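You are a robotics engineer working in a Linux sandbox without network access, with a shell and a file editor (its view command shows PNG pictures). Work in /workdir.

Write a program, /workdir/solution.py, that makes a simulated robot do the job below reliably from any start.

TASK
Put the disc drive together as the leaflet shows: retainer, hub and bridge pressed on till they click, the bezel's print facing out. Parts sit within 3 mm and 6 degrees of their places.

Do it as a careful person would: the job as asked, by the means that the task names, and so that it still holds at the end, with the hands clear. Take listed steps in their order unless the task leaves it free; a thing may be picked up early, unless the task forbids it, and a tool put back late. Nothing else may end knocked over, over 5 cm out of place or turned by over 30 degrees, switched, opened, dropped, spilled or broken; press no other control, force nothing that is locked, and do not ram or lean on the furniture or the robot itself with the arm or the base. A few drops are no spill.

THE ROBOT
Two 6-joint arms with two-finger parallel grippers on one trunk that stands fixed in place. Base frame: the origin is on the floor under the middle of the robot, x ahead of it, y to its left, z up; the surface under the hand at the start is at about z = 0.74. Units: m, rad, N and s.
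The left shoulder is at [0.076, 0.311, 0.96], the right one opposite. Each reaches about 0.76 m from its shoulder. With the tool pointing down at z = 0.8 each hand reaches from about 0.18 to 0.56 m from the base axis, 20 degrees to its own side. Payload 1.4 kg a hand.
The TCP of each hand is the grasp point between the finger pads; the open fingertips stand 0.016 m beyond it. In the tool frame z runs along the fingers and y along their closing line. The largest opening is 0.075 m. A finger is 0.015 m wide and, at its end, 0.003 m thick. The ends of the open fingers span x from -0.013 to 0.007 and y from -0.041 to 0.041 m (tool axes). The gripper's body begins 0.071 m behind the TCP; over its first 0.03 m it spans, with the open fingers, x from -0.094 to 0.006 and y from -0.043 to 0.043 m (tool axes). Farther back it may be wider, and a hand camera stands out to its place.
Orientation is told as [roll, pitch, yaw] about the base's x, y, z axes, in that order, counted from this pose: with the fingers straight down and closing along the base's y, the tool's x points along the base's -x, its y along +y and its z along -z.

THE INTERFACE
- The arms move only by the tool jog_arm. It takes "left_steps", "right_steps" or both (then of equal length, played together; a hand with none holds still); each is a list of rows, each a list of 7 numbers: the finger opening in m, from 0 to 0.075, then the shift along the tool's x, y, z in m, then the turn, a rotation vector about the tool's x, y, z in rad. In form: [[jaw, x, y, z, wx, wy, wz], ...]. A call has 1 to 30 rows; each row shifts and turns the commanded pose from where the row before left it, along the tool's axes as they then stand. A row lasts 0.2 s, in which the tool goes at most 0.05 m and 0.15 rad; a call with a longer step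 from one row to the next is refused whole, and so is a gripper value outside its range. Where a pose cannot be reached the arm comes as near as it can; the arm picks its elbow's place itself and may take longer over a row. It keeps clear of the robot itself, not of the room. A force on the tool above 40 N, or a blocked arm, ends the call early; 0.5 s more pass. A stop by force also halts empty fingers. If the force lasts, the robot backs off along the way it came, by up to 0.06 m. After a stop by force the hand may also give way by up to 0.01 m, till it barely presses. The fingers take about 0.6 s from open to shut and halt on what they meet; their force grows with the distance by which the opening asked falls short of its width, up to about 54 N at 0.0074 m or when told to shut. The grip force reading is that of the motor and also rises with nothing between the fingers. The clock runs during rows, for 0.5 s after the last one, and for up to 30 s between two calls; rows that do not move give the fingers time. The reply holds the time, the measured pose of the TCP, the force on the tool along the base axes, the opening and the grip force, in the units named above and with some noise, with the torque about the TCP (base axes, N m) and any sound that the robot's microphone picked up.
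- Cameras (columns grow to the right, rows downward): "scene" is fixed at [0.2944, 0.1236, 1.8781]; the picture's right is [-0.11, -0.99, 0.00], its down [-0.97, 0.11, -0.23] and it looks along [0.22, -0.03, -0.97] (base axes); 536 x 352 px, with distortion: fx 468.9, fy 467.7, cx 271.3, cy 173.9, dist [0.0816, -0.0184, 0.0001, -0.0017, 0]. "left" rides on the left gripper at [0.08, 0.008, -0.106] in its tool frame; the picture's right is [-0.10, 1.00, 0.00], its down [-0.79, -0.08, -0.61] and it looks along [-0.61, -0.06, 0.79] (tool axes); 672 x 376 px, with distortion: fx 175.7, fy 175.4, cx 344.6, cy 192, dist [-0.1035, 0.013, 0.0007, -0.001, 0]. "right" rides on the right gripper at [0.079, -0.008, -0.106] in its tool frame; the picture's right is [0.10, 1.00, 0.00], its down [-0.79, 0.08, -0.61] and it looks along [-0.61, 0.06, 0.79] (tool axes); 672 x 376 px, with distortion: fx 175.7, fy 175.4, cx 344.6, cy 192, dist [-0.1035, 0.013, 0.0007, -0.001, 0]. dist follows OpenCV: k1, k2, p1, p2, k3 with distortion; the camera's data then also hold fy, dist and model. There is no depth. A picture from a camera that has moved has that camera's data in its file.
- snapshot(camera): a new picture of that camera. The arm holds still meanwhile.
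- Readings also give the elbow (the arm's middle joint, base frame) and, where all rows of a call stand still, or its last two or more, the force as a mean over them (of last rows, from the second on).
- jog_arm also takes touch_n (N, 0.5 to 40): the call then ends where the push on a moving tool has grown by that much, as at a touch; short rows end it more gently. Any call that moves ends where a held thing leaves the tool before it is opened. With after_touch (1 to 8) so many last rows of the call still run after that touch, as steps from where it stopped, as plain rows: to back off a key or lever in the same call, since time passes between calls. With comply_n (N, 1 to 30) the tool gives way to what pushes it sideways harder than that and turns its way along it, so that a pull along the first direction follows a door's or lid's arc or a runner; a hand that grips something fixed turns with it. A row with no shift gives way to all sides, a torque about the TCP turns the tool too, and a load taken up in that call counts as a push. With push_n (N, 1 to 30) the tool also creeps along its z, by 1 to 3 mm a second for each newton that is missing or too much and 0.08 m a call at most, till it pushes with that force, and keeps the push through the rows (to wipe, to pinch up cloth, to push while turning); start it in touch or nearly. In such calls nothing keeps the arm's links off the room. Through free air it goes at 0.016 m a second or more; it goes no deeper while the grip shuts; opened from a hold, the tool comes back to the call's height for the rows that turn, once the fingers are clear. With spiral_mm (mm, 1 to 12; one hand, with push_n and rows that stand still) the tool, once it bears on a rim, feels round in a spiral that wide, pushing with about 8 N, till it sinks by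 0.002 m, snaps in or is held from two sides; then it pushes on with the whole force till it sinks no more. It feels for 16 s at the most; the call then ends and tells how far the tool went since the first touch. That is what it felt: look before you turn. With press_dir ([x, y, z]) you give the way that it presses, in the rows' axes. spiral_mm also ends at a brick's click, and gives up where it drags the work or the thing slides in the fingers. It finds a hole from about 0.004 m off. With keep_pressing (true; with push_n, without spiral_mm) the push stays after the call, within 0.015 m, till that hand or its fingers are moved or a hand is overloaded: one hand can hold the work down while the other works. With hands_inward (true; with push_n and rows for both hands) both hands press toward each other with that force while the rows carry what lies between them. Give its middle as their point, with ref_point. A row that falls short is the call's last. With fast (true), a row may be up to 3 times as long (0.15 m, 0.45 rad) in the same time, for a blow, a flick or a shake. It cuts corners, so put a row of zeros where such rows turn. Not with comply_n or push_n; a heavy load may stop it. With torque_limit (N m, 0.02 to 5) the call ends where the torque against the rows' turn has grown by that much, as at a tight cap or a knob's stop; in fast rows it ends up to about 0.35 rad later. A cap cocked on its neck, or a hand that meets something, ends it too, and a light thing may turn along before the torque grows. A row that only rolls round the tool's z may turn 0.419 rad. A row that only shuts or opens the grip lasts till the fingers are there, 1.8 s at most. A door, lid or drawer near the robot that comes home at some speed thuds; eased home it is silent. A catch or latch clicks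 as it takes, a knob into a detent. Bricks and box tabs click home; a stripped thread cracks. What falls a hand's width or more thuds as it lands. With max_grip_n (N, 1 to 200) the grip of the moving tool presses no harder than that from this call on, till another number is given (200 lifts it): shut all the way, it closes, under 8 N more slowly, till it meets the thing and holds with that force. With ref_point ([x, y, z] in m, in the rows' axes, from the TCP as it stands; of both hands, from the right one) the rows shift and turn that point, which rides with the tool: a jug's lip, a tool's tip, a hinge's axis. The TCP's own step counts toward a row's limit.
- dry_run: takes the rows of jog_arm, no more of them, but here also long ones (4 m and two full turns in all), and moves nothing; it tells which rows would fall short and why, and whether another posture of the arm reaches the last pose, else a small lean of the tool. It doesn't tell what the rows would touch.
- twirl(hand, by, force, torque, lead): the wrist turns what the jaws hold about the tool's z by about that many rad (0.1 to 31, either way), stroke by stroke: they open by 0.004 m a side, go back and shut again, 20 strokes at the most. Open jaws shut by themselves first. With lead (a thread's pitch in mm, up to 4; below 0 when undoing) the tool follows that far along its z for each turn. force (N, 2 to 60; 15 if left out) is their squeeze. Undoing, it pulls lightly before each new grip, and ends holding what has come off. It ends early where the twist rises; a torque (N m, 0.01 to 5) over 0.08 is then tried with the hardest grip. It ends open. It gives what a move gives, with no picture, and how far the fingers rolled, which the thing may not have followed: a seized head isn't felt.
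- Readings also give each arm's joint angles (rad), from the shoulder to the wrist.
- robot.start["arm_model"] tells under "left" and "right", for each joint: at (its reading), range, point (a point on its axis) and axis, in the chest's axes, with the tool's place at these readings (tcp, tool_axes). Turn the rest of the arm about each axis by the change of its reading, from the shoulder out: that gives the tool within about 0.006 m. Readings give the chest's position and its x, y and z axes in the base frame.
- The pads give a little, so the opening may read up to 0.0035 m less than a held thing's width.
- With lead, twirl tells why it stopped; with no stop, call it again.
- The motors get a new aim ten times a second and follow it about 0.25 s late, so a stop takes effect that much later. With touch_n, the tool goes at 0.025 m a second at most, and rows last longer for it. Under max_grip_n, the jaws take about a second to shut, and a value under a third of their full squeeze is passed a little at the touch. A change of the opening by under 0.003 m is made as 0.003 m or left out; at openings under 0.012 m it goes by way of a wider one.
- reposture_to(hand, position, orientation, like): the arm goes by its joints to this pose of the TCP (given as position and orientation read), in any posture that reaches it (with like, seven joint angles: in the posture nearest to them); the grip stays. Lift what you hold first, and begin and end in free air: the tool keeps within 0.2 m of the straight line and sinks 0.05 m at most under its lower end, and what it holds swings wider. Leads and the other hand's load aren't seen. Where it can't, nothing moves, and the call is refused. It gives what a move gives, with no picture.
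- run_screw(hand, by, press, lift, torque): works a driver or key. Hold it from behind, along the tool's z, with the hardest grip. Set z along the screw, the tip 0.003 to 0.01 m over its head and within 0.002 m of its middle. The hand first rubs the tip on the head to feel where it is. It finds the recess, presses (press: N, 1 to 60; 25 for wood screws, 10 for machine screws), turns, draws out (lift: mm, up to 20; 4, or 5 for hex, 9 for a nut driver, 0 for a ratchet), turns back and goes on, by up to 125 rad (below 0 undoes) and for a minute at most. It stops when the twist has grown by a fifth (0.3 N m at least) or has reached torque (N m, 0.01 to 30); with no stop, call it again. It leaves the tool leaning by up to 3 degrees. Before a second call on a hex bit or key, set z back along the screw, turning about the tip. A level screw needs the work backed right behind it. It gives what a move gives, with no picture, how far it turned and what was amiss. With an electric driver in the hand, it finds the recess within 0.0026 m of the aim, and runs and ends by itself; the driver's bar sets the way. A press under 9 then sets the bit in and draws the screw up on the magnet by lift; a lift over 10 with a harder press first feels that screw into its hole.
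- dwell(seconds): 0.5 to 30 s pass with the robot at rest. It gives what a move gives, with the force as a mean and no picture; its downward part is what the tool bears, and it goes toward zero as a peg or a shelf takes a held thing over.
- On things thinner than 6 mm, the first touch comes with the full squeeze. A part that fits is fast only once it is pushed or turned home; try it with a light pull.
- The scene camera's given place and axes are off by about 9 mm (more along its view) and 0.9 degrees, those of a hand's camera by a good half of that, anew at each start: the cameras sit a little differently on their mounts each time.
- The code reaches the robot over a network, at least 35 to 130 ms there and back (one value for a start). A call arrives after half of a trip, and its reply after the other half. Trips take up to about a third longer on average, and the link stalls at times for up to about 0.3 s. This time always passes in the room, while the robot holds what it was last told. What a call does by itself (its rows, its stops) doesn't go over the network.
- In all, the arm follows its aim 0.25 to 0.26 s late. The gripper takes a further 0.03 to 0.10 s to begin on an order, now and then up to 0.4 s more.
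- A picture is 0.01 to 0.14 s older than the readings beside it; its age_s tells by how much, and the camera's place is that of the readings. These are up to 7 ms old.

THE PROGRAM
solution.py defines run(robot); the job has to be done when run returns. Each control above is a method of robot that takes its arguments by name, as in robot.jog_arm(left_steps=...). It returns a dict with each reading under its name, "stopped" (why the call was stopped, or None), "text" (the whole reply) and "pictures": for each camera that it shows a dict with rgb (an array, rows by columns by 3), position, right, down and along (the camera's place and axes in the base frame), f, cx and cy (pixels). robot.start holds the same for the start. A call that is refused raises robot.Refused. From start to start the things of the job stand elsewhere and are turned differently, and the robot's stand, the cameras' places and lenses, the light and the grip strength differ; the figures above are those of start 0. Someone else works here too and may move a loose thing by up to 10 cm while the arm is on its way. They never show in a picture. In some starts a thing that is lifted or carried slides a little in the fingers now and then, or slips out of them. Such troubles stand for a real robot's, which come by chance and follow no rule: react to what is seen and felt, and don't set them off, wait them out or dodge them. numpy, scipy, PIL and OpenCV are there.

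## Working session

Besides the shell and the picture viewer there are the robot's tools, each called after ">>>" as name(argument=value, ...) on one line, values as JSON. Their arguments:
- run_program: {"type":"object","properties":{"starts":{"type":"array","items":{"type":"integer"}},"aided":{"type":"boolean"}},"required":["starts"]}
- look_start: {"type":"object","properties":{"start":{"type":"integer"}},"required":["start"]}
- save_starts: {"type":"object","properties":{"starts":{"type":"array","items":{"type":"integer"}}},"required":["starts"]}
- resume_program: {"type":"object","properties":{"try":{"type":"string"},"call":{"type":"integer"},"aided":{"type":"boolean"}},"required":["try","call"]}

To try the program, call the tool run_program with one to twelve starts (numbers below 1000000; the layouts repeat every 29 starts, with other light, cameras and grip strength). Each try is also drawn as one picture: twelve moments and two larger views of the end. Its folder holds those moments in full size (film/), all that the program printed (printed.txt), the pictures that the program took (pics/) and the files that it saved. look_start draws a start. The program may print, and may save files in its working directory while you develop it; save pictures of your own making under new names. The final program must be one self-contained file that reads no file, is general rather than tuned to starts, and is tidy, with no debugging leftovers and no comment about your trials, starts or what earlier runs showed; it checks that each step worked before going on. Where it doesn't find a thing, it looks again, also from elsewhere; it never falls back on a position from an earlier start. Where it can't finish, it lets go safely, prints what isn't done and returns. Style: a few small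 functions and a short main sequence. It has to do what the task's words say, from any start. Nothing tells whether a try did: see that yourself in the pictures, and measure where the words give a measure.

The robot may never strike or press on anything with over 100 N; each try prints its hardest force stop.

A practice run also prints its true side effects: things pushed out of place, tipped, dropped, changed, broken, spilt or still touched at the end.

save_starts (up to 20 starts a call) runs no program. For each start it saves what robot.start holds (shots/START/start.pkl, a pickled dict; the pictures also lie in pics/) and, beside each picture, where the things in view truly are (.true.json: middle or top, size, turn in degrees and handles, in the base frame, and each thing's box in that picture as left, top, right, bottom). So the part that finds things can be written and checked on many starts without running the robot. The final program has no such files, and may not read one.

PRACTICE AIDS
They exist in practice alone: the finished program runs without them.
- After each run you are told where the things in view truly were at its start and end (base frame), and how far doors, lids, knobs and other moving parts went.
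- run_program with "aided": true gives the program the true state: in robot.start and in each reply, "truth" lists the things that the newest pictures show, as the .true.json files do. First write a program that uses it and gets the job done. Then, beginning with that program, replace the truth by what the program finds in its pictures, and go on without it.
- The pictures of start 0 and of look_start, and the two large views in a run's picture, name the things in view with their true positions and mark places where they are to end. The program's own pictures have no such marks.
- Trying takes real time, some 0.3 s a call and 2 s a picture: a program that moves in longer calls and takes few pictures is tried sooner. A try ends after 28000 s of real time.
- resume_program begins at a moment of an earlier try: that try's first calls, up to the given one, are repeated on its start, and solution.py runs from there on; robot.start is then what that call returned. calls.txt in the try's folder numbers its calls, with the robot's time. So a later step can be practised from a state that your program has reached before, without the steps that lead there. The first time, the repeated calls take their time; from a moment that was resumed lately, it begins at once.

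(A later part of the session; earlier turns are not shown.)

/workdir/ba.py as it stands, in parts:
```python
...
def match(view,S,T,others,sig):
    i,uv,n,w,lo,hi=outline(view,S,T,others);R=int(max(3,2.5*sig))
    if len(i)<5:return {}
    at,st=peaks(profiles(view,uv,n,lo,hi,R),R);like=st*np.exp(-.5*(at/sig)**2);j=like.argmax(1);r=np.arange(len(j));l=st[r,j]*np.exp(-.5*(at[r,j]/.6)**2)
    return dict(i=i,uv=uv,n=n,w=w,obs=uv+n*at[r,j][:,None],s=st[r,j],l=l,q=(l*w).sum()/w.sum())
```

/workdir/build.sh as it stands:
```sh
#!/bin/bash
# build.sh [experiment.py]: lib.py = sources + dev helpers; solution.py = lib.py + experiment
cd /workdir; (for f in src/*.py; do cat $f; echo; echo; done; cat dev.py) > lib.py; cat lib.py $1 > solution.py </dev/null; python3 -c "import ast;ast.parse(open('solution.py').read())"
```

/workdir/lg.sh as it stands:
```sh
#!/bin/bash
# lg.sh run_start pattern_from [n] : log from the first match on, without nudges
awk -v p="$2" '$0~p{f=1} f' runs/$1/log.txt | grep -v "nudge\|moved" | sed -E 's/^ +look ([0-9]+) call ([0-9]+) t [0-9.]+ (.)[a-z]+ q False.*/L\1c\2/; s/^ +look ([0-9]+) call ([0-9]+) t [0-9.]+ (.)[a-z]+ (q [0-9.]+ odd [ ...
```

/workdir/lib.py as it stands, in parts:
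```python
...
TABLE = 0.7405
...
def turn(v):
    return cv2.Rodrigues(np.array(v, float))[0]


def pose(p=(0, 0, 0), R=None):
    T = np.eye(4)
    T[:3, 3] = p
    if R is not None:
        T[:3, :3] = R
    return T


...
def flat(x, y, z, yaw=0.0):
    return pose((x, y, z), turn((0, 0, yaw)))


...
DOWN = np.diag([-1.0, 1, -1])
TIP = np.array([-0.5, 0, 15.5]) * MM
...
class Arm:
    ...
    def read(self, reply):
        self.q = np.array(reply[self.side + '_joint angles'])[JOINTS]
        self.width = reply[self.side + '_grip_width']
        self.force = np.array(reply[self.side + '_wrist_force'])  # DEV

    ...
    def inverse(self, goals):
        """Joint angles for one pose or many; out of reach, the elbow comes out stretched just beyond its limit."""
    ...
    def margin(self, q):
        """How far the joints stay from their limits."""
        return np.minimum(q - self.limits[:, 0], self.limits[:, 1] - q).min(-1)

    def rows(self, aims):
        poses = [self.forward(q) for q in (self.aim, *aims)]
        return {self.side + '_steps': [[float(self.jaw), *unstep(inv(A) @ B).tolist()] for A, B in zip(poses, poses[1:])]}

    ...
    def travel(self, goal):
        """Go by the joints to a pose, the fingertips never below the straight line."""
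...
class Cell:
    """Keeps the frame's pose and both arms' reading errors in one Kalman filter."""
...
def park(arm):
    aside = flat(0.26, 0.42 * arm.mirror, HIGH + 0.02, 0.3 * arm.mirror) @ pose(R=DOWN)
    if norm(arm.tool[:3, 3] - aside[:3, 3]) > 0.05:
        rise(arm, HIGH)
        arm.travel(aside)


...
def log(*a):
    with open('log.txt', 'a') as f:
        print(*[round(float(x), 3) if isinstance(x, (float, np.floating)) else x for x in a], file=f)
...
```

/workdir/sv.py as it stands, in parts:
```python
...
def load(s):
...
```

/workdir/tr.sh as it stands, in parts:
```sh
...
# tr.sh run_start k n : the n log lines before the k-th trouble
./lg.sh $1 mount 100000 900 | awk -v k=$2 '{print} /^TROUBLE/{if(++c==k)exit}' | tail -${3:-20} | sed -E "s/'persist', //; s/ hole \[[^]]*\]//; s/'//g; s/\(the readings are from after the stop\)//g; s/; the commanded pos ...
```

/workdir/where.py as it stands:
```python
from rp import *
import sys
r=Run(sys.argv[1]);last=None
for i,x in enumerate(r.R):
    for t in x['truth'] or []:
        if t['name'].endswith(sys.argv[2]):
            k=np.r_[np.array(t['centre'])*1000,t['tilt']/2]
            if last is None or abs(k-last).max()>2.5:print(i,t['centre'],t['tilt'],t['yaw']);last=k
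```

>>> run_program(starts=[343,372,401,430,325,354,339,368,344,373,319,320], aided=true)

```text
start 343: the program ran to its end; ended at 1738 s after 1677 calls; force stops 0; side effects: none; picture: runs/032_start343/film.png
truly, at the start (base frame, m): drive frame middle [0.545, 0.057, 0.768], turned -85.0 degrees; orange damper middle [0.378, 0.105, 0.745], turned -105.0 degrees; orange damper middle [0.337, 0.184, 0.745], turned -177.0 degrees; blue damper middle [0.438, 0.187, 0.747], turned -164.0 degrees; blue damper middle [0.325, 0.054, 0.745], turned -28.0 degrees; white gear middle [0.351, -0.042, 0.747], turned 57.0 degrees; yellow gear middle [0.328, -0.127, 0.747], turned 139.0 degrees; grey gear middle [0.331, -0.211, 0.747], turned -9.0 degrees; laser deck middle [0.612, 0.267, 0.752], turned -5.0 degrees; white disc clamp middle [0.631, -0.123, 0.75], turned 82.0 degrees; front bezel middle [0.657, -0.277, 0.746], turned 4.0 degrees; red gear retainer middle [0.536, 0.174, 0.747], turned 46.0 degrees; black spindle hub middle [0.392, 0.254, 0.747], turned -44.0 degrees; clamp bridge middle [0.517, -0.146, 0.745], turned -101.0 degrees; small red valve middle [0.454, -0.331, 0.784], turned -82.0 degrees; small red valve middle [0.518, -0.331, 0.784], turned -102.0 degrees
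truly, at the end (base frame, m): drive frame middle [0.335, 0.009, 0.768], turned -89.0 degrees; orange damper middle [0.325, -0.031, 0.75], turned -40.0 degrees; white gear middle [0.278, 0.044, 0.752], turned 102.0 degrees; yellow gear middle [0.279, 0.018, 0.757], turned -159.0 degrees; grey gear middle [0.279, -0.011, 0.762], turned 53.0 degrees; laser deck middle [0.369, 0.01, 0.767], turned -89.0 degrees; white disc clamp middle [0.34, 0.01, 0.797], turned 99.0 degrees; front bezel middle [0.238, 0.006, 0.758], turned -89.0 degrees; red gear retainer middle [0.279, -0.011, 0.775], turned 77.0 degrees; black spindle hub middle [0.34, 0.01, 0.778], turned -15.0 degrees; clamp bridge middle [0.34, 0.009, 0.792], turned -89.0 degrees; white caddy middle [0.36, 0.495, 0.756], turned -90.0 degrees; small red valve middle [0.454, -0.331, 0.784], turned -82.0 degrees; blue can capacitor middle [0.518, -0.395, 0.79], turned -72.0 degrees; small red valve middle [0.518, -0.331, 0.784], turned -102.0 degrees; big brown valve middle [0.582, -0.395, 0.803], turned -99.0 degrees
orange damper: stopped in row 7 (left hand): the held thing left the tool; the commanded pose is now the measured one
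bridge: the bridge is not where it was
bezel: out of reach
bezel: out of reach
bezel: stopped in row 6 (right hand): the held thing left the tool; the commanded pose is now the measured one
bezel: the print on the bezel is not to be seen

start 372: the program ran to its end; ended at 1502 s after 1434 calls; force stops 0; side effects: none; picture: runs/032_start372/film.png
truly, at the start (base frame, m): drive frame middle [0.545, 0.057, 0.768], turned -85.0 degrees; orange damper middle [0.378, 0.105, 0.745], turned -105.0 degrees; orange damper middle [0.337, 0.184, 0.745], turned -177.0 degrees; blue damper middle [0.438, 0.187, 0.747], turned -164.0 degrees; blue damper middle [0.325, 0.054, 0.745], turned -28.0 degrees; white gear middle [0.351, -0.042, 0.747], turned 57.0 degrees; yellow gear middle [0.328, -0.127, 0.747], turned 139.0 degrees; grey gear middle [0.331, -0.211, 0.747], turned -9.0 degrees; laser deck middle [0.612, 0.267, 0.752], turned -5.0 degrees; white disc clamp middle [0.631, -0.123, 0.75], turned 82.0 degrees; front bezel middle [0.657, -0.277, 0.746], turned 4.0 degrees; red gear retainer middle [0.536, 0.174, 0.747], turned 46.0 degrees; black spindle hub middle [0.392, 0.254, 0.747], turned -44.0 degrees; clamp bridge middle [0.517, -0.146, 0.745], turned -101.0 degrees; small red valve middle [0.454, -0.331, 0.784], turned -82.0 degrees; small red valve middle [0.518, -0.331, 0.784], turned -102.0 degrees
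truly, at the end (base frame, m): drive frame middle [0.333, 0.006, 0.768], turned -89.0 degrees; orange damper middle [0.324, -0.034, 0.75], turned -29.0 degrees; white gear middle [0.277, 0.041, 0.752], turned 109.0 degrees; yellow gear middle [0.277, 0.015, 0.757], turned -160.0 degrees; grey gear middle [0.278, -0.014, 0.762], turned 68.0 degrees; laser deck middle [0.367, 0.008, 0.767], turned -89.0 degrees; white disc clamp middle [0.339, 0.007, 0.797], turned 96.0 degrees; front bezel middle [0.236, 0.003, 0.758], turned -88.0 degrees; red gear retainer middle [0.278, -0.014, 0.775], turned 112.0 degrees; black spindle hub middle [0.338, 0.007, 0.778], turned -56.0 degrees; clamp bridge middle [0.339, 0.006, 0.792], turned -89.0 degrees; white caddy middle [0.36, 0.495, 0.756], turned -90.0 degrees; small red valve middle [0.454, -0.331, 0.784], turned -82.0 degrees; blue can capacitor middle [0.518, -0.395, 0.79], turned -72.0 degrees; small red valve middle [0.518, -0.331, 0.784], turned -102.0 degrees; big brown valve middle [0.582, -0.395, 0.803], turned -99.0 degrees
orange damper: the orange damper does not go home
bezel: out of reach
bezel: the fingers land on the bezel

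start 401: the program ran to its end; ended at 1245 s after 1186 calls; force stops 0; side effects: none; picture: runs/032_start401/film.png
truly, at the start (base frame, m): drive frame middle [0.545, 0.057, 0.768], turned -85.0 degrees; orange damper middle [0.378, 0.105, 0.745], turned -105.0 degrees; orange damper middle [0.337, 0.184, 0.745], turned -177.0 degrees; blue damper middle [0.438, 0.187, 0.747], turned -164.0 degrees; blue damper middle [0.325, 0.054, 0.745], turned -28.0 degrees; white gear middle [0.351, -0.042, 0.747], turned 57.0 degrees; yellow gear middle [0.328, -0.127, 0.747], turned 139.0 degrees; grey gear middle [0.331, -0.211, 0.747], turned -9.0 degrees; laser deck middle [0.612, 0.267, 0.752], turned -5.0 degrees; white disc clamp middle [0.631, -0.123, 0.75], turned 82.0 degrees; front bezel middle [0.657, -0.277, 0.746], turned 4.0 degrees; red gear retainer middle [0.536, 0.174, 0.747], turned 46.0 degrees; black spindle hub middle [0.392, 0.254, 0.747], turned -44.0 degrees; clamp bridge middle [0.517, -0.146, 0.745], turned -101.0 degrees; small red valve middle [0.454, -0.331, 0.784], turned -82.0 degrees; small red valve middle [0.518, -0.331, 0.784], turned -102.0 degrees
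truly, at the end (base frame, m): drive frame middle [0.34, 0.01, 0.768], turned -89.0 degrees; orange damper middle [0.331, -0.03, 0.75], turned -59.0 degrees; white gear middle [0.283, 0.045, 0.752], turned -44.0 degrees; yellow gear middle [0.284, 0.018, 0.757], turned -142.0 degrees; grey gear middle [0.284, -0.011, 0.762], turned 54.0 degrees; laser deck middle [0.374, 0.011, 0.767], turned -89.0 degrees; white disc clamp middle [0.346, 0.011, 0.797], turned 98.0 degrees; front bezel middle [0.196, 0.178, 0.745], turned 73.0 degrees; red gear retainer middle [0.284, -0.011, 0.775], turned -87.0 degrees; black spindle hub middle [0.345, 0.011, 0.778], turned -56.0 degrees; clamp bridge middle [0.346, 0.01, 0.792], turned -89.0 degrees; white caddy middle [0.36, 0.495, 0.756], turned -90.0 degrees; small red valve middle [0.454, -0.331, 0.784], turned -82.0 degrees; blue can capacitor middle [0.518, -0.395, 0.79], turned -72.0 degrees; small red valve middle [0.518, -0.331, 0.784], turned -102.0 degrees; big brown valve middle [0.582, -0.395, 0.803], turned -99.0 degrees
bezel: the bezel is not where it was
bezel: the arm would meet the robot
bezel: the arm would meet the robot
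bezel: the arm would meet the robot
bezel: the arm would meet the robot
Not done: bezel

start 430: the program ran to its end; ended at 1192 s after 1225 calls; force stops 0; side effects: none; picture: runs/032_start430/film.png
truly, at the start (base frame, m): drive frame middle [0.545, 0.057, 0.768], turned -85.0 degrees; orange damper middle [0.378, 0.105, 0.745], turned -105.0 degrees; orange damper middle [0.337, 0.184, 0.745], turned -177.0 degrees; blue damper middle [0.438, 0.187, 0.747], turned -164.0 degrees; blue damper middle [0.325, 0.055, 0.745], turned -28.0 degrees; white gear middle [0.351, -0.042, 0.747], turned 57.0 degrees; yellow gear middle [0.329, -0.127, 0.747], turned 139.0 degrees; grey gear middle [0.331, -0.211, 0.747], turned -9.0 degrees; laser deck middle [0.612, 0.268, 0.752], turned -5.0 degrees; white disc clamp middle [0.631, -0.123, 0.75], turned 82.0 degrees; front bezel middle [0.657, -0.277, 0.746], turned 4.0 degrees; red gear retainer middle [0.536, 0.175, 0.747], turned 46.0 degrees; black spindle hub middle [0.392, 0.254, 0.747], turned -44.0 degrees; clamp bridge middle [0.517, -0.146, 0.745], turned -101.0 degrees; white caddy middle [0.36, 0.495, 0.756], turned -90.0 degrees; small red valve middle [0.454, -0.331, 0.784], turned -82.0 degrees
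truly, at the end (base frame, m): drive frame middle [0.34, 0.01, 0.768], turned -91.0 degrees; orange damper middle [0.329, -0.03, 0.75], turned -147.0 degrees; orange damper middle [0.331, 0.05, 0.75], turned 123.0 degrees; white gear middle [0.285, 0.047, 0.752], turned 102.0 degrees; yellow gear middle [0.284, 0.021, 0.757], turned -159.0 degrees; grey gear middle [0.284, -0.008, 0.762], turned 64.0 degrees; laser deck middle [0.375, 0.009, 0.767], turned -91.0 degrees; white disc clamp middle [0.345, 0.009, 0.797], turned 112.0 degrees; front bezel middle [0.243, 0.012, 0.758], turned -92.0 degrees; red gear retainer middle [0.283, -0.008, 0.775], turned 121.0 degrees; black spindle hub middle [0.345, 0.01, 0.778], turned -58.0 degrees; clamp bridge middle [0.346, 0.01, 0.792], turned -91.0 degrees; white caddy middle [0.36, 0.495, 0.756], turned -90.0 degrees; small red valve middle [0.454, -0.331, 0.784], turned -82.0 degrees; blue can capacitor middle [0.518, -0.395, 0.79], turned -72.0 degrees; small red valve middle [0.518, -0.331, 0.784], turned -102.0 degrees
bezel: the fingers land on the bezel

start 325: the program ran to its end; ended at 1125 s after 1218 calls; force stops 0; side effects: none; picture: runs/032_start325/film.png
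truly, at the start (base frame, m): drive frame middle [0.553, 0.097, 0.768], turned -90.0 degrees; orange damper middle [0.592, 0.206, 0.747], turned -148.0 degrees; orange damper middle [0.376, 0.129, 0.745], turned 127.0 degrees; blue damper middle [0.381, 0.231, 0.745], turned -175.0 degrees; blue damper middle [0.465, 0.302, 0.747], turned 80.0 degrees; white gear middle [0.41, 0.006, 0.747], turned -96.0 degrees; yellow gear middle [0.389, -0.195, 0.747], turned 5.0 degrees; grey gear middle [0.525, 0.228, 0.748], turned -90.0 degrees; laser deck middle [0.681, 0.307, 0.752], turned 26.0 degrees; white disc clamp middle [0.341, -0.128, 0.748], turned 174.0 degrees; front bezel middle [0.719, -0.089, 0.755], turned -79.0 degrees; red gear retainer middle [0.586, -0.206, 0.747], turned -112.0 degrees; black spindle hub middle [0.486, -0.039, 0.748], turned 28.0 degrees; clamp bridge middle [0.6, -0.109, 0.745], turned -25.0 degrees; white caddy middle [0.41, 0.545, 0.756], turned -90.0 degrees; small red valve middle [0.504, -0.281, 0.784], turned -82.0 degrees
truly, at the end (base frame, m): drive frame middle [0.342, 0.005, 0.767], turned -89.0 degrees; orange damper middle [0.332, -0.035, 0.749], turned 31.0 degrees; white gear middle [0.286, 0.04, 0.752], turned -67.0 degrees; yellow gear middle [0.286, 0.014, 0.757], turned 66.0 degrees; grey gear middle [0.287, -0.014, 0.762], turned 105.0 degrees; laser deck middle [0.376, 0.006, 0.766], turned -89.0 degrees; white disc clamp middle [0.348, 0.005, 0.796], turned -141.0 degrees; front bezel middle [0.245, 0.004, 0.758], turned -89.0 degrees; red gear retainer middle [0.286, -0.014, 0.775], turned -37.0 degrees; black spindle hub middle [0.347, 0.006, 0.777], turned -4.0 degrees; clamp bridge middle [0.348,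 0.005, 0.791], turned -89.0 degrees; white caddy middle [0.41, 0.545, 0.756], turned -90.0 degrees; small red valve middle [0.504, -0.281, 0.784], turned -82.0 degrees; blue can capacitor middle [0.568, -0.345, 0.79], turned -72.0 degrees; small red valve middle [0.568, -0.281, 0.784], turned -102.0 degrees; big brown valve middle [0.632, -0.345, 0.803], turned -99.0 degrees
deck: stopped in row 7 (left hand): the held thing left the tool; the commanded pose is now the measured one

start 354: the program ran to its end; ended at 1073 s after 1200 calls; force stops 0; side effects: none; picture: runs/032_start354/film.png
truly, at the start (base frame, m): drive frame middle [0.553, 0.097, 0.768], turned -90.0 degrees; orange damper middle [0.592, 0.206, 0.747], turned -148.0 degrees; orange damper middle [0.376, 0.129, 0.745], turned 127.0 degrees; blue damper middle [0.381, 0.231, 0.745], turned -175.0 degrees; blue damper middle [0.465, 0.302, 0.747], turned 80.0 degrees; white gear middle [0.41, 0.006, 0.747], turned -96.0 degrees; yellow gear middle [0.389, -0.195, 0.747], turned 5.0 degrees; grey gear middle [0.525, 0.228, 0.748], turned -90.0 degrees; laser deck middle [0.681, 0.307, 0.752], turned 26.0 degrees; white disc clamp middle [0.341, -0.128, 0.748], turned 174.0 degrees; front bezel middle [0.719, -0.089, 0.755], turned -79.0 degrees; red gear retainer middle [0.586, -0.206, 0.747], turned -112.0 degrees; black spindle hub middle [0.486, -0.039, 0.748], turned 28.0 degrees; clamp bridge middle [0.6, -0.109, 0.745], turned -25.0 degrees; small red valve middle [0.504, -0.281, 0.784], turned -82.0 degrees; white caddy middle [0.41, 0.545, 0.756], turned -90.0 degrees
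truly, at the end (base frame, m): drive frame middle [0.34, 0.011, 0.767], turned -90.0 degrees; orange damper middle [0.33, -0.029, 0.749], turned 42.0 degrees; white gear middle [0.284, 0.047, 0.752], turned -93.0 degrees; yellow gear middle [0.284, 0.021, 0.757], turned 81.0 degrees; grey gear middle [0.284, -0.008, 0.762], turned 103.0 degrees; laser deck middle [0.374, 0.012, 0.766], turned -90.0 degrees; white disc clamp middle [0.346, 0.01, 0.796], turned -141.0 degrees; front bezel middle [0.243, 0.012, 0.758], turned -90.0 degrees; red gear retainer middle [0.284, -0.008, 0.775], turned -52.0 degrees; black spindle hub middle [0.345, 0.012, 0.777], turned 103.0 degrees; clamp bridge middle [0.346, 0.011, 0.791], turned -90.0 degrees; white caddy middle [0.41, 0.545, 0.756], turned -90.0 degrees; small red valve middle [0.504, -0.281, 0.784], turned -82.0 degrees; blue can capacitor middle [0.568, -0.345, 0.79], turned -72.0 degrees; small red valve middle [0.568, -0.281, 0.784], turned -102.0 degrees; big brown valve middle [0.632, -0.345, 0.803], turned -99.0 degrees

start 339: the program ran to its end; ended at 975 s after 1077 calls; force stops 0; side effects: none; picture: runs/032_start339/film.png
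truly, at the start (base frame, m): drive frame middle [0.611, -0.095, 0.768], turned -90.0 degrees; orange damper middle [0.545, 0.044, 0.747], turned -63.0 degrees; orange damper middle [0.396, -0.14, 0.745], turned 4.0 degrees; blue damper middle [0.536, 0.116, 0.747], turned -11.0 degrees; blue damper middle [0.417, -0.054, 0.745], turned -54.0 degrees; white gear middle [0.579, -0.288, 0.748], turned -126.0 degrees; yellow gear middle [0.451, -0.169, 0.748], turned -69.0 degrees; grey gear middle [0.526, -0.373, 0.748], turned -176.0 degrees; laser deck middle [0.65, 0.112, 0.752], turned 2.0 degrees; white disc clamp middle [0.555, -0.217, 0.75], turned -7.0 degrees; front bezel middle [0.749, -0.334, 0.755], turned -72.0 degrees; red gear retainer middle [0.728, -0.24, 0.747], turned 35.0 degrees; black spindle hub middle [0.462, 0.168, 0.748], turned 176.0 degrees; clamp bridge middle [0.365, -0.338, 0.744], turned -6.0 degrees; small red valve middle [0.504, -0.481, 0.784], turned -82.0 degrees; small red valve middle [0.568, -0.481, 0.784], turned -102.0 degrees
truly, at the end (base frame, m): drive frame middle [0.34, -0.008, 0.767], turned -89.0 degrees; orange damper middle [0.33, -0.048, 0.749], turned 37.0 degrees; white gear middle [0.283, 0.027, 0.752], turned 53.0 degrees; yellow gear middle [0.284, 0.001, 0.757], turned -55.0 degrees; grey gear middle [0.284, -0.028, 0.762], turned -118.0 degrees; laser deck middle [0.375, -0.007, 0.766], turned -89.0 degrees; white disc clamp middle [0.346, -0.009, 0.796], turned 38.0 degrees; front bezel middle [0.243, -0.009, 0.758], turned -89.0 degrees; red gear retainer middle [0.284, -0.028, 0.775], turned 97.0 degrees; black spindle hub middle [0.346, -0.008, 0.777], turned -122.0 degrees; clamp bridge middle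 [0.346, -0.008, 0.791], turned 91.0 degrees; small red valve middle [0.504, -0.481, 0.784], turned -82.0 degrees; white caddy middle [0.41, 0.345, 0.756], turned -90.0 degrees; small red valve middle [0.568, -0.481, 0.784], turned -102.0 degrees; red lens brush middle [0.565, 0.505, 0.79], turned 90.0 degrees; blue can capacitor middle [0.568, -0.545, 0.79], turned -72.0 degrees

start 368: the program ran to its end; ended at 1430 s after 1423 calls; force stops 0; side effects: none; picture: runs/032_start368/film.png
truly, at the start (base frame, m): drive frame middle [0.611, -0.095, 0.768], turned -90.0 degrees; orange damper middle [0.545, 0.044, 0.747], turned -63.0 degrees; orange damper middle [0.396, -0.14, 0.745], turned 4.0 degrees; blue damper middle [0.536, 0.116, 0.747], turned -11.0 degrees; blue damper middle [0.417, -0.054, 0.745], turned -54.0 degrees; white gear middle [0.579, -0.288, 0.748], turned -126.0 degrees; yellow gear middle [0.451, -0.169, 0.748], turned -69.0 degrees; grey gear middle [0.526, -0.373, 0.748], turned -176.0 degrees; laser deck middle [0.65, 0.112, 0.752], turned 2.0 degrees; white disc clamp middle [0.555, -0.217, 0.75], turned -7.0 degrees; front bezel middle [0.749, -0.334, 0.755], turned -72.0 degrees; red gear retainer middle [0.728, -0.24, 0.747], turned 35.0 degrees; black spindle hub middle [0.462, 0.168, 0.748], turned 176.0 degrees; clamp bridge middle [0.365, -0.338, 0.744], turned -6.0 degrees; white caddy middle [0.41, 0.345, 0.756], turned -90.0 degrees; red lens brush middle [0.565, 0.505, 0.79], turned 90.0 degrees
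truly, at the end (base frame, m): drive frame middle [0.339, -0.007, 0.767], turned -90.0 degrees; orange damper middle [0.329, -0.047, 0.749], turned 48.0 degrees; white gear middle [0.283, 0.029, 0.752], turned 57.0 degrees; yellow gear middle [0.283, 0.003, 0.757], turned -39.0 degrees; grey gear middle [0.283, -0.026, 0.762], turned -117.0 degrees; laser deck middle [0.373, -0.006, 0.766], turned -90.0 degrees; white disc clamp middle [0.345, -0.007, 0.796], turned 37.0 degrees; front bezel middle [0.242, -0.007, 0.758], turned -89.0 degrees; red gear retainer middle [0.283, -0.026, 0.775], turned 140.0 degrees; clamp bridge middle [0.345, -0.007, 0.791], turned 90.0 degrees; white caddy middle [0.41, 0.345, 0.756], turned -90.0 degrees; small red valve middle [0.504, -0.481, 0.784], turned -82.0 degrees; small red valve middle [0.568, -0.481, 0.784], turned -102.0 degrees; red lens brush middle [0.565, 0.505, 0.79], turned 90.0 degrees; blue can capacitor middle [0.568, -0.545, 0.79], turned -72.0 degrees; teal spray bottle middle [0.565, 0.585, 0.797], turned -90.0 degrees
bridge: the bridge is not where it was
bezel: the bezel does not go on

start 344: the program ran to its end; ended at 1208 s after 1286 calls; force stops 0; side effects: none; picture: runs/032_start344/film.png
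truly, at the start (base frame, m): drive frame middle [0.613, -0.003, 0.768], turned -89.0 degrees; orange damper middle [0.454, 0.119, 0.747], turned 80.0 degrees; orange damper middle [0.732, 0.281, 0.747], turned 153.0 degrees; blue damper middle [0.44, 0.158, 0.745], turned -171.0 degrees; blue damper middle [0.368, 0.147, 0.745], turned 72.0 degrees; white gear middle [0.513, -0.285, 0.748], turned 67.0 degrees; yellow gear middle [0.395, -0.173, 0.747], turned -143.0 degrees; grey gear middle [0.342, -0.286, 0.747], turned -105.0 degrees; laser deck middle [0.602, 0.2, 0.752], turned 176.0 degrees; white disc clamp middle [0.525, -0.156, 0.75], turned -20.0 degrees; front bezel middle [0.734, -0.205, 0.755], turned -89.0 degrees; red gear retainer middle [0.477, -0.026, 0.747], turned -27.0 degrees; black spindle hub middle [0.431, 0.011, 0.746], turned -31.0 degrees; clamp bridge middle [0.648, -0.177, 0.745], turned -87.0 degrees; small red valve middle [0.504, -0.381, 0.784], turned -82.0 degrees; blue can capacitor middle [0.568, -0.445, 0.79], turned -72.0 degrees
truly, at the end (base frame, m): drive frame middle [0.341, 0.003, 0.767], turned -89.0 degrees; orange damper middle [0.332, -0.037, 0.749], turned 146.0 degrees; white gear middle [0.284, 0.038, 0.752], turned 111.0 degrees; yellow gear middle [0.285, 0.012, 0.757], turned -81.0 degrees; grey gear middle [0.286, -0.017, 0.762], turned -30.0 degrees; laser deck middle [0.376, 0.004, 0.766], turned -89.0 degrees; white disc clamp middle [0.347, 0.003, 0.796], turned -94.0 degrees; front bezel middle [0.244, 0.001, 0.758], turned -89.0 degrees; red gear retainer middle [0.286, -0.017, 0.775], turned -39.0 degrees; black spindle hub middle [0.347, 0.003, 0.777], turned -58.0 degrees; clamp bridge middle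 [0.347, 0.004, 0.791], turned 92.0 degrees; white caddy middle [0.41, 0.445, 0.756], turned -90.0 degrees; small red valve middle [0.504, -0.381, 0.784], turned -82.0 degrees; blue can capacitor middle [0.568, -0.445, 0.79], turned -72.0 degrees; small red valve middle [0.568, -0.381, 0.784], turned -102.0 degrees; red lens brush middle [0.565, 0.605, 0.79], turned 90.0 degrees
bezel: the bezel does not go home

start 373: the program ran to its end; ended at 1284 s after 1251 calls; force stops 0; side effects: none; picture: runs/032_start373/film.png
truly, at the start (base frame, m): drive frame middle [0.613, -0.003, 0.768], turned -89.0 degrees; orange damper middle [0.454, 0.119, 0.747], turned 80.0 degrees; orange damper middle [0.732, 0.281, 0.747], turned 153.0 degrees; blue damper middle [0.44, 0.158, 0.745], turned -171.0 degrees; blue damper middle [0.368, 0.147, 0.745], turned 72.0 degrees; white gear middle [0.513, -0.285, 0.748], turned 67.0 degrees; yellow gear middle [0.395, -0.173, 0.747], turned -143.0 degrees; grey gear middle [0.342, -0.286, 0.747], turned -105.0 degrees; laser deck middle [0.602, 0.2, 0.752], turned 176.0 degrees; white disc clamp middle [0.525, -0.156, 0.75], turned -20.0 degrees; front bezel middle [0.734, -0.205, 0.755], turned -89.0 degrees; red gear retainer middle [0.477, -0.026, 0.747], turned -27.0 degrees; black spindle hub middle [0.431, 0.011, 0.746], turned -31.0 degrees; clamp bridge middle [0.648, -0.177, 0.745], turned -87.0 degrees; small red valve middle [0.504, -0.381, 0.784], turned -82.0 degrees; small red valve middle [0.568, -0.381, 0.784], turned -102.0 degrees
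truly, at the end (base frame, m): drive frame middle [0.337, -0.003, 0.767], turned -88.0 degrees; orange damper middle [0.328, -0.043, 0.749], turned 77.0 degrees; white gear middle [0.28, 0.031, 0.752], turned 124.0 degrees; yellow gear middle [0.28, 0.005, 0.757], turned -65.0 degrees; grey gear middle [0.281, -0.024, 0.762], turned -28.0 degrees; laser deck middle [0.371, -0.002, 0.766], turned -88.0 degrees; white disc clamp middle [0.342, -0.004, 0.796], turned 116.0 degrees; front bezel middle [0.24, -0.007, 0.758], turned -88.0 degrees; red gear retainer middle [0.281, -0.024, 0.775], turned 6.0 degrees; clamp bridge middle [0.343, -0.003, 0.791], turned 92.0 degrees; white caddy middle [0.41, 0.445, 0.756], turned -90.0 degrees; small red valve middle [0.504, -0.381, 0.784], turned -82.0 degrees; blue can capacitor middle [0.568, -0.445, 0.79], turned -72.0 degrees; small red valve middle [0.568, -0.381, 0.784], turned -102.0 degrees; red lens brush middle [0.565, 0.605, 0.79], turned 90.0 degrees; big brown valve middle [0.632, -0.445, 0.803], turned -99.0 degrees
blue damper: the blue damper is not where it was
bezel: the bezel does not go home

start 319: the program ran to its end; ended at 1044 s after 1103 calls; force stops 0; side effects: none; picture: runs/032_start319/film.png
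truly, at the start (base frame, m): drive frame middle [0.634, -0.019, 0.768], turned -89.0 degrees; orange damper middle [0.448, -0.024, 0.747], turned -49.0 degrees; orange damper middle [0.47, 0.12, 0.747], turned 56.0 degrees; blue damper middle [0.501, 0.201, 0.747], turned -97.0 degrees; blue damper middle [0.553, 0.112, 0.747], turned -164.0 degrees; white gear middle [0.628, -0.211, 0.748], turned 176.0 degrees; yellow gear middle [0.493, -0.214, 0.748], turned -45.0 degrees; grey gear middle [0.476, -0.113, 0.748], turned 113.0 degrees; laser deck middle [0.681, 0.14, 0.752], turned -8.0 degrees; white disc clamp middle [0.616, -0.147, 0.75], turned -52.0 degrees; front bezel middle [0.702, -0.255, 0.755], turned 64.0 degrees; red gear retainer middle [0.417, -0.157, 0.745], turned -68.0 degrees; black spindle hub middle [0.379, 0.16, 0.746], turned -156.0 degrees; clamp bridge middle [0.323, -0.228, 0.744], turned 52.0 degrees; white caddy middle [0.41, 0.395, 0.756], turned -90.0 degrees; small red valve middle [0.504, -0.431, 0.784], turned -82.0 degrees
truly, at the end (base frame, m): drive frame middle [0.336, 0.004, 0.767], turned -88.0 degrees; orange damper middle [0.327, -0.036, 0.749], turned 77.0 degrees; white gear middle [0.279, 0.038, 0.752], turned -122.0 degrees; yellow gear middle [0.28, 0.012, 0.757], turned 46.0 degrees; grey gear middle [0.281, -0.017, 0.762], turned 114.0 degrees; laser deck middle [0.371, 0.005, 0.766], turned -89.0 degrees; white disc clamp middle [0.342, 0.003, 0.796], turned -4.0 degrees; front bezel middle [0.239, 0.001, 0.758], turned -88.0 degrees; red gear retainer middle [0.281, -0.017, 0.775], turned -36.0 degrees; black spindle hub middle [0.342, 0.004, 0.777], turned -139.0 degrees; clamp bridge middle [0.342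, 0.004, 0.791], turned 92.0 degrees; white caddy middle [0.41, 0.395, 0.756], turned -90.0 degrees; small red valve middle [0.504, -0.431, 0.784], turned -82.0 degrees; small red valve middle [0.568, -0.431, 0.784], turned -102.0 degrees; blue can capacitor middle [0.568, -0.495, 0.79], turned -72.0 degrees; red lens brush middle [0.565, 0.555, 0.79], turned 90.0 degrees

start 320: the program ran to its end; ended at 896 s after 999 calls; force stops 0; side effects: none; picture: runs/032_start320/film.png
truly, at the start (base frame, m): drive frame middle [0.563, 0.026, 0.768], turned -97.0 degrees; orange damper middle [0.392, 0.06, 0.745], turned 9.0 degrees; orange damper middle [0.442, 0.19, 0.747], turned -86.0 degrees; blue damper middle [0.352, 0.179, 0.745], turned 125.0 degrees; blue damper middle [0.421, 0.289, 0.747], turned -28.0 degrees; white gear middle [0.512, -0.114, 0.748], turned 126.0 degrees; yellow gear middle [0.477, -0.248, 0.748], turned -24.0 degrees; grey gear middle [0.723, -0.251, 0.748], turned 99.0 degrees; laser deck middle [0.574, 0.269, 0.752], turned -174.0 degrees; white disc clamp middle [0.41, -0.059, 0.75], turned -67.0 degrees; front bezel middle [0.659, -0.196, 0.755], turned -95.0 degrees; black spindle hub middle [0.384, 0.226, 0.746], turned 126.0 degrees; clamp bridge middle [0.601, -0.161, 0.745], turned -90.0 degrees; small red valve middle [0.454, -0.331, 0.784], turned -82.0 degrees; blue can capacitor middle [0.518, -0.395, 0.79], turned -72.0 degrees; small red valve middle [0.518, -0.331, 0.784], turned -102.0 degrees
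truly, at the end (base frame, m): drive frame middle [0.335, 0.009, 0.768], turned -86.0 degrees; orange damper middle [0.328, -0.032, 0.75], turned 103.0 degrees; white gear middle [0.277, 0.041, 0.752], turned 69.0 degrees; yellow gear middle [0.279, 0.015, 0.757], turned 51.0 degrees; grey gear middle [0.281, -0.014, 0.762], turned 169.0 degrees; laser deck middle [0.369, 0.012, 0.767], turned -87.0 degrees; white disc clamp middle [0.34, 0.009, 0.797], turned -64.0 degrees; front bezel middle [0.238, 0.003, 0.758], turned -86.0 degrees; red gear retainer middle [0.28, -0.013, 0.775], turned 70.0 degrees; black spindle hub middle [0.34, 0.01, 0.778], turned 131.0 degrees; clamp bridge middle [0.341, 0.01, 0.792], turned -86.0 degrees; small red valve middle [0.454, -0.331, 0.784], turned -82.0 degrees; white caddy middle [0.36, 0.495, 0.756], turned -90.0 degrees; blue can capacitor middle [0.518, -0.395, 0.79], turned -72.0 degrees; small red valve middle [0.518, -0.331, 0.784], turned -102.0 degrees; big brown valve middle [0.582, -0.395, 0.803], turned -99.0 degrees
```

```bash
cd /workdir; for s in 401 343 372; do echo "== $s"; ./lg.sh 032_start$s 'STEP bezel' 2000 170 | grep -E "SHIFT bezel|PRESENT|gripped|TROUBLE|SLID|PUT|PART" | sed "s/\[(np.*//; s/'persist', //; s/'//g" | head -17; done; python3 - <<'E'
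import pickle,numpy as np
np.set_printoptions(precision=2,suppress=True,linewidth=200)
P=pickle.load(open('runs/032_start401/plays.pkl','rb'))
for p in P[-5:]:print(*p)
E
```

```text
== 401
SHIFT bezel right (50, 0, 0) tilt 0.9 lean 0.0 -0.4 cost 16.154 1.251 elbow 0.8 [ 0.6 -0.2]
 gripped 28.9 28 at [ 35.3 -0. -21.8] [ 2.0 -1.0 1.9 ]
 PUT 1.163 [ 0.5 -0.1]
SHIFT bezel right (-50, 0, 0) tilt 0.2 lean 0.0 0.0 cost 0.487 0.691 elbow 1.448 [ 0.5 -0.1]
 gripped 27.2 28 at [-41.9 0. 28.6 ] [1.3 1.3 0.3]
 PUT 0.6 [0.2 0.1]
PART bezel 0.4 left 0.0
TROUBLE the bezel is not where it was [mount, take, reach_for, line_up, <lambda>, sight, sight]
SHIFT bezel left (-50, 0, 0) tilt 0.0 lean 0.0 -0.0 cost 2.548 0.534 elbow 2.466 [0.1 0.1]
TROUBLE the arm would meet the robot [mount, shift, take, reach_for, go_over, travel, follow, play]
SHIFT bezel right (-50, 0, 0) tilt 0.1 lean 0.0 0.0 cost 2.632 0.459 elbow 1.331 [0.1 0.1]
TROUBLE the arm would meet the robot [mount, shift, take, reach_for, go_over, travel, follow, play]
SHIFT bezel left (-50, 0, 0) tilt 0.0 lean 0.0 -0.0 cost 3.024 0.502 elbow 2.469 [0.1 0.1]
TROUBLE the arm would meet the robot [mount, shift, take, reach_for, go_over, travel, follow, play]
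SHIFT bezel left (-50, 0, 0) tilt 0.0 lean 0.0 -0.0 cost 2.865 0.489 elbow 2.468 [0.1 0.1]
TROUBLE the arm would meet the robot [mount, shift, take, reach_for, go_over, travel, follow, play]
== 343
SHIFT bezel right (50, 0, 0) tilt 0.8 lean 0.0 -0.4 cost 15.911 0.993 elbow 0.798 [ 0.6 -0.2]
TROUBLE out of reach [mount, shift, take, reach_for, glide]
SHIFT bezel right (50, 0, 0) tilt 0.8 lean 0.0 -0.4 cost 15.465 0.977 elbow 0.776 [ 0.6 -0.2]
TROUBLE out of reach [mount, shift, take, reach_for, glide]
SHIFT bezel right (50, 0, 0) tilt 0.8 lean 0.0 -0.4 cost 17.659 0.981 elbow 0.781 [ 0.6 -0.2]
 gripped 27.7 28 at [ 40.6 -0. -21.5] [ 0.8 -0.2 -0.6]
 PUT 0.7 [0.3 0.2]
TROUBLE stopped in row 6 (right hand): the held thing left the tool; the commanded pose is now the measured one [mount, shift, put_down, go_over, rise
SHIFT bezel right (50, 0, 0) tilt 0.6 lean 0.0 -0.0 cost 1.894 0.599 elbow 1.181 [ 0.6 -0.2]
 gripped 27.1 28 at [-30.3 0. 42.8] [ 0.6 -0. 0.6]
 PUT 0.5 [0.2 0.2]
PART bezel 2.0 left 0.0
 gripped 27.1 28 at [-51.4 0. 15.8] [1.2 0.2 0.1]
L384c1431L385c1432PRESENT 0.997 [ 0.4 -0.2 ] 0.013 0.643 [ 4.7 2.4 -9.8 -32.8 10.9 12.1] [-0.4 0. -1.1 -1.4] 
TROUBLE the print on the bezel is not to be seen [mount, stand_up, present]
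 PUT 0.161 [0.5 0.2]
SHIFT bezel left (50, 0, 0) tilt 0.0 lean 0.0 -0.0 cost 1.051 0.537 elbow 1.277 [0.5 0.2]
== 372
SHIFT bezel right (50, 0, 0) tilt 0.8 lean 0.0 -0.4 cost 14.937 1.001 elbow 0.753 [ 0.6 -0.2]
TROUBLE out of reach [mount, shift, take, reach_for, glide]
SHIFT bezel right (50, 0, 0) tilt 0.8 lean 0.0 -0.4 cost 15.578 1.007 elbow 0.782 [ 0.6 -0.2]
TROUBLE the fingers land on the bezel [mount, shift, take, reach_for, touch]
SHIFT bezel right (50, 0, 0) tilt 0.9 lean 0.0 -0.4 cost 16.532 1.192 elbow 0.968 [ 0.6 -0.2]
 gripped 27.0 28 at [ 36.8 -0. -23.8] [ 0.9 -0.7 2.3]
 PUT 1.201 [0.3 0.2 ]
PART bezel 0.929 left 0.1
 gripped 27.2 28 at [-49.3 -0. 21.1] [ 0.0 -0.0 -0.5]
L352c1325L353c1326PRESENT 1.164 [ 0.4 -0.1] -0.039 0.662 [ 5.9 -0.2 -5.6 33.8 16.9 -7.1] [ 0.6 0. -1.2 -1.6 ] 
 gripped 9.4 10 at [ 6.0 0. 19.5] [-0.1 -1.8 -0.4]
 PUT 0.847 [ 0.5 -0.1]
PART bezel 0.781 right 0.05
 gripped 9.2 10 at [-2.9 0. 16.4] [2.5 0.6 0.4]
right [[0.63 0.55 1.32 1.22 1.62 0.24]
 [0.6  0.53 1.34 1.09 1.62 0.2 ]
 [0.58 0.52 1.36 0.96 1.62 0.17]
 [0.55 0.57 1.39 0.82 1.62 0.14]
 [0.52 0.58 1.41 0.69 1.62 0.1 ]
 [0.49 0.6  1.43 0.56 1.62 0.07]
 [0.47 0.62 1.45 0.43 1.62 0.03]
 [0.45 0.63 1.46 0.36 1.63 0.02]
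 [0.45 0.63 1.46 0.36 1.63 0.02]
 [0.45 0.63 1.46 0.36 1.63 0.02]
 [0.46 0.6  1.44 0.38 1.61 0.03]] [0.46 0.61 1.44 0.39 1.61 0.03] [ 0.4  0.9 -1.2] 0.05 310
right [[0.44 0.56 1.42 0.47 1.63 0.05]
 [0.4  0.53 1.4  0.61 1.63 0.07]
 [0.37 0.51 1.39 0.74 1.63 0.08]
 [0.34 0.5  1.38 0.88 1.63 0.1 ]
 [0.31 0.5  1.37 1.01 1.63 0.11]
 [0.29 0.55 1.36 1.08 1.63 0.12]
 [0.29 0.55 1.36 1.08 1.63 0.12]
 [0.29 0.55 1.36 1.08 1.63 0.12]
 [0.3  0.52 1.38 1.06 1.62 0.11]] [0.3  0.53 1.38 1.07 1.62 0.1 ] [ 0.8  0.7 -0.1] 0.05 311
right [[ 0.26  0.55  1.35  1.    1.6   0.08]
 [ 0.2   0.57  1.34  0.92  1.59  0.05]
 [ 0.14  0.59  1.34  0.83  1.58  0.02]
 [ 0.08  0.61  1.33  0.75  1.57 -0.  ]
 [ 0.02  0.63  1.32  0.66  1.55 -0.03]
 [-0.    0.64  1.31  0.62  1.55 -0.04]
 [-0.    0.64  1.31  0.62  1.55 -0.04]
 [-0.    0.64  1.31  0.62  1.55 -0.04]
 [ 0.    0.61  1.33  0.64  1.56 -0.03]] [ 0.    0.62  1.33  0.64  1.57 -0.04] [-2.8 -0.3 -1.7] 0.05 312
right [[ 0.02  0.55  1.39  0.68  1.58 -0.04]
 [ 0.02  0.49  1.47  0.74  1.58 -0.05]
 [ 0.03  0.43  1.55  0.8   1.59 -0.05]
 [ 0.04  0.36  1.62  0.85  1.59 -0.05]
 [ 0.05  0.3   1.7   0.91  1.59 -0.05]
 [ 0.06  0.24  1.77  0.97  1.59 -0.05]
 [ 0.06  0.17  1.85  1.02  1.6  -0.05]
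 [ 0.07  0.11  1.93  1.08  1.6  -0.05]
 [ 0.08  0.08  1.96  1.11  1.6  -0.05]
 [ 0.08  0.08  1.96  1.11  1.6  -0.05]
 [ 0.08  0.08  1.96  1.11  1.6  -0.05]
 [ 0.07  0.1   1.95  1.09  1.59 -0.04]] [ 0.06  0.11  1.94  1.1   1.59 -0.05] [1.3 0.6 0.7] 0.05 313
right [[-0.01  0.08  1.97  1.12  1.6  -0.07]
 [-0.14  0.07  1.97  1.14  1.6  -0.1 ]
 [-0.28  0.07  1.98  1.15  1.6  -0.12]
 [-0.41  0.06  1.98  1.17  1.6  -0.15]
 [-0.48  0.06  1.99  1.18  1.6  -0.16]
 [-0.48  0.06  1.99  1.18  1.6  -0.16]
 [-0.48  0.06  1.99  1.18  1.6  -0.16]
 [-0.47  0.07  1.97  1.16  1.59 -0.15]] [-0.47  0.08  1.96  1.17  1.6  -0.15] [ 0.7 -0.4  0.3] 0.05 314
```

```bash
cd /workdir && python3 where.py 032_start401 bezel | tail -7; ./lg.sh 032_start401 'PART bezel' 12 110; cat > t4.py <<'E'
"""list the person's moves: jumps of loose things between two looks"""
import pickle,glob,numpy as np,re
for f in sorted(glob.glob('runs/0[12][148]_*/log.txt')+glob.glob('runs/032_*/log.txt')):
    L=open(f).read().split('\n')
    for i,l in enumerate(L):
        if l.startswith('TROUBLE') and 'not where it was' in l:
            n=int([re.match(r' +look (\d+)',x) for x in L[:i] if re.match(r' +look (\d+)',x)][-1].group(1))
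            R=pickle.load(open(f.replace('log.txt','rec.pkl'),'rb'));R=R if isinstance(R,list) else [x for x in R if isinstance(x,list)][0]
            name=l.split('the ')[1].split(' is')[0];tr=[]
            for k in range(max(n-12,0),min(n+11,len(R))):
                for t in R[k]['truth'] or []:
                    if name in t['name'] and not (name=='clamp' and 'bridge' in t['name']) and t['centre'][2]<.77:
                        c=tuple(np.round(t['centre'][:2],2))
                        if all(np.hypot(*np.subtract(c,x[1]))>.015 for x in tr):tr.append((k-n,c))
            print(f[5:17],name,[(k,float(c[0]),float(c[1])) for k,c in tr])
E
python3 t4.py
```

```text
0 [0.657, -0.277, 0.746] 85 4.0
263 [0.486, -0.163, 0.874] 93 -9.0
264 [0.495, -0.162, 0.746] 90 -9.0
270 [0.265, 0.189, 0.822] 90 72.0
271 [0.266, 0.192, 0.745] 90 73.0
272 [0.196, 0.178, 0.745] 90 73.0
PART bezel 0.4 left 0.0
L271c1036 spot bezel 0.729 [-0.9 2.3 -0.1 -0.2 0.8 3.8] z 0.0 tilt 90
L272c1039 spot bezel 0.016 [ 0.2 0.4 0.1 -0.0 -0.1 -2.1] z -0.051 tilt 90
L273c1040 spot bezel 0.053 [ 6.8 23.6 3.5 -0.2 -0.6 129.9] z -0.051 tilt 90
TROUBLE the bezel is not where it was ['persist', 'mount', 'take', 'reach_for', 'line_up', '<lambda>', 'sight'
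STEP bezel 1
L274c1049L275c1052L276c1055L277c1058L278c1061L279c1066L280c1069L281c1072L282c1075L283c1078FRAME [46, 38, 44, 3
SURVEY [0.5, 0.0, 0.56, 0.0, 0.59, 0.64, 0.0, 0.0, 0.0, 0.6] fra 0.0 0.339,0.008,-88; bez 0.3 0.193,0.176,74;
SHIFT bezel left (-50, 0, 0) tilt 0.0 lean 0.0 -0.0 cost 2.548 0.534 elbow 2.466 [0.1 0.1]
TROUBLE the arm would meet the robot ['persist', 'mount', 'shift', 'take', 'reach_for', 'go_over', 'travel', '
STEP bezel 2
L284c1083L285c1086L286c1089L287c1092L288c1095L289c1100L290c1103L291c1106L292c1109L293c1112FRAME [46, 36, 48, 3
018_start117 hub [(-12, 0.38, 0.23), (0, 0.31, 0.28)]
018_start120 blue damper [(-12, 0.69, 0.24), (-9, 0.42, 0.04)]
018_start127 blue damper [(-12, 0.28, 0.24), (-12, 0.33, 0.12), (0, 0.23, 0.26)]
018_start136 frame [(-12, 0.34, -0.0), (-11, 0.27, -0.05)]
018_start136 frame [(-12, 0.27, -0.05)]
018_start136 bezel [(-12, 0.75, -0.33)]
021_start203 grey gear [(-12, 0.48, -0.11), (0, 0.52, -0.14)]
021_start216 orange damper [(-12, 0.37, -0.02), (-12, 0.27, 0.17), (0, 0.39, -0.03)]
021_start217 yellow gear [(-12, 0.32, -0.21), (0, 0.32, -0.13)]
021_start221 hub [(-12, 0.37, -0.06), (0, 0.39, 0.01)]
021_start223 blue damper [(-12, 0.54, 0.12), (-12, 0.42, -0.05), (0, 0.34, -0.01)]
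021_start223 deck [(-12, 0.65, 0.11)]
021_start223 bezel [(-12, 0.77, -0.33)]
021_start223 bezel [(-12, 0.77, -0.33)]
021_start228 deck [(-12, 0.55, 0.08), (-1, 0.3, -0.18), (0, 0.25, -0.18)]
024_start293 orange damper [(-12, 0.4, 0.14), (-12, 0.47, 0.17), (-7, 0.33, 0.04), (0, 0.31, 0.13)]
024_start296 hub [(-12, 0.49, -0.04), (0, 0.58, -0.02)]
024_start300 orange damper [(-12, 0.33, 0.05), (-12, 0.64, 0.2), (0, 0.65, 0.27)]
024_start309 deck [(-12, 0.64, 0.28)]
024_start318 hub [(-12, 0.53, 0.27), (-1, 0.26, -0.16), (0, 0.22, -0.11)]
032_start343 bridge [(-12, 0.52, -0.15), (-1, 0.58, -0.1)]
032_start368 bridge [(-12, 0.36, -0.34), (-1, 0.38, -0.41)]
032_start373 blue damper [(-12, 0.44, 0.16), (-12, 0.37, 0.15), (-1, 0.44, 0.24)]
032_start401 bezel [(-12, 0.66, -0.28), (-9, 0.5, -0.16), (-2, 0.27, 0.19), (-1, 0.2, 0.18)]
```

```bash
cd /workdir && cat > exp/e9.py <<'E'
def run(robot):
    cell = Cell(robot, robot.start); out = []
    rng = np.random.default_rng(int(abs(robot.start['left_position'][0]) * 1e4))
    for a in cell.arms: park(a)
    arm = cell.arms[0]
    arm.travel(pose((0.38, 0.1, 0.9), DOWN))
    while len(out) < 450:
        x, y, z, yaw, pitch = rng.uniform([0.1, -0.25, 0, -np.pi, -0.6], [0.3, 0.42, 0.09, np.pi, 0.3])
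        T = flat(x, y, TABLE + z, yaw) @ pose(R=turn((0, pitch, 0)) @ DOWN) @ pose(-TIP)
        q = arm.inverse(T)
        if arm.margin(q) < 0: continue
        try: text = robot.dry_run(**arm.rows(np.linspace(arm.aim, q, 7)[1:]))['text']
        except robot.Refused as e: text = 'REFUSED ' + str(e)
        out.append((T, q, text))
    pickle.dump(out, open('dry.pkl', 'wb'))
E
./build.sh exp/e9.py
```

```text
(no output)
```

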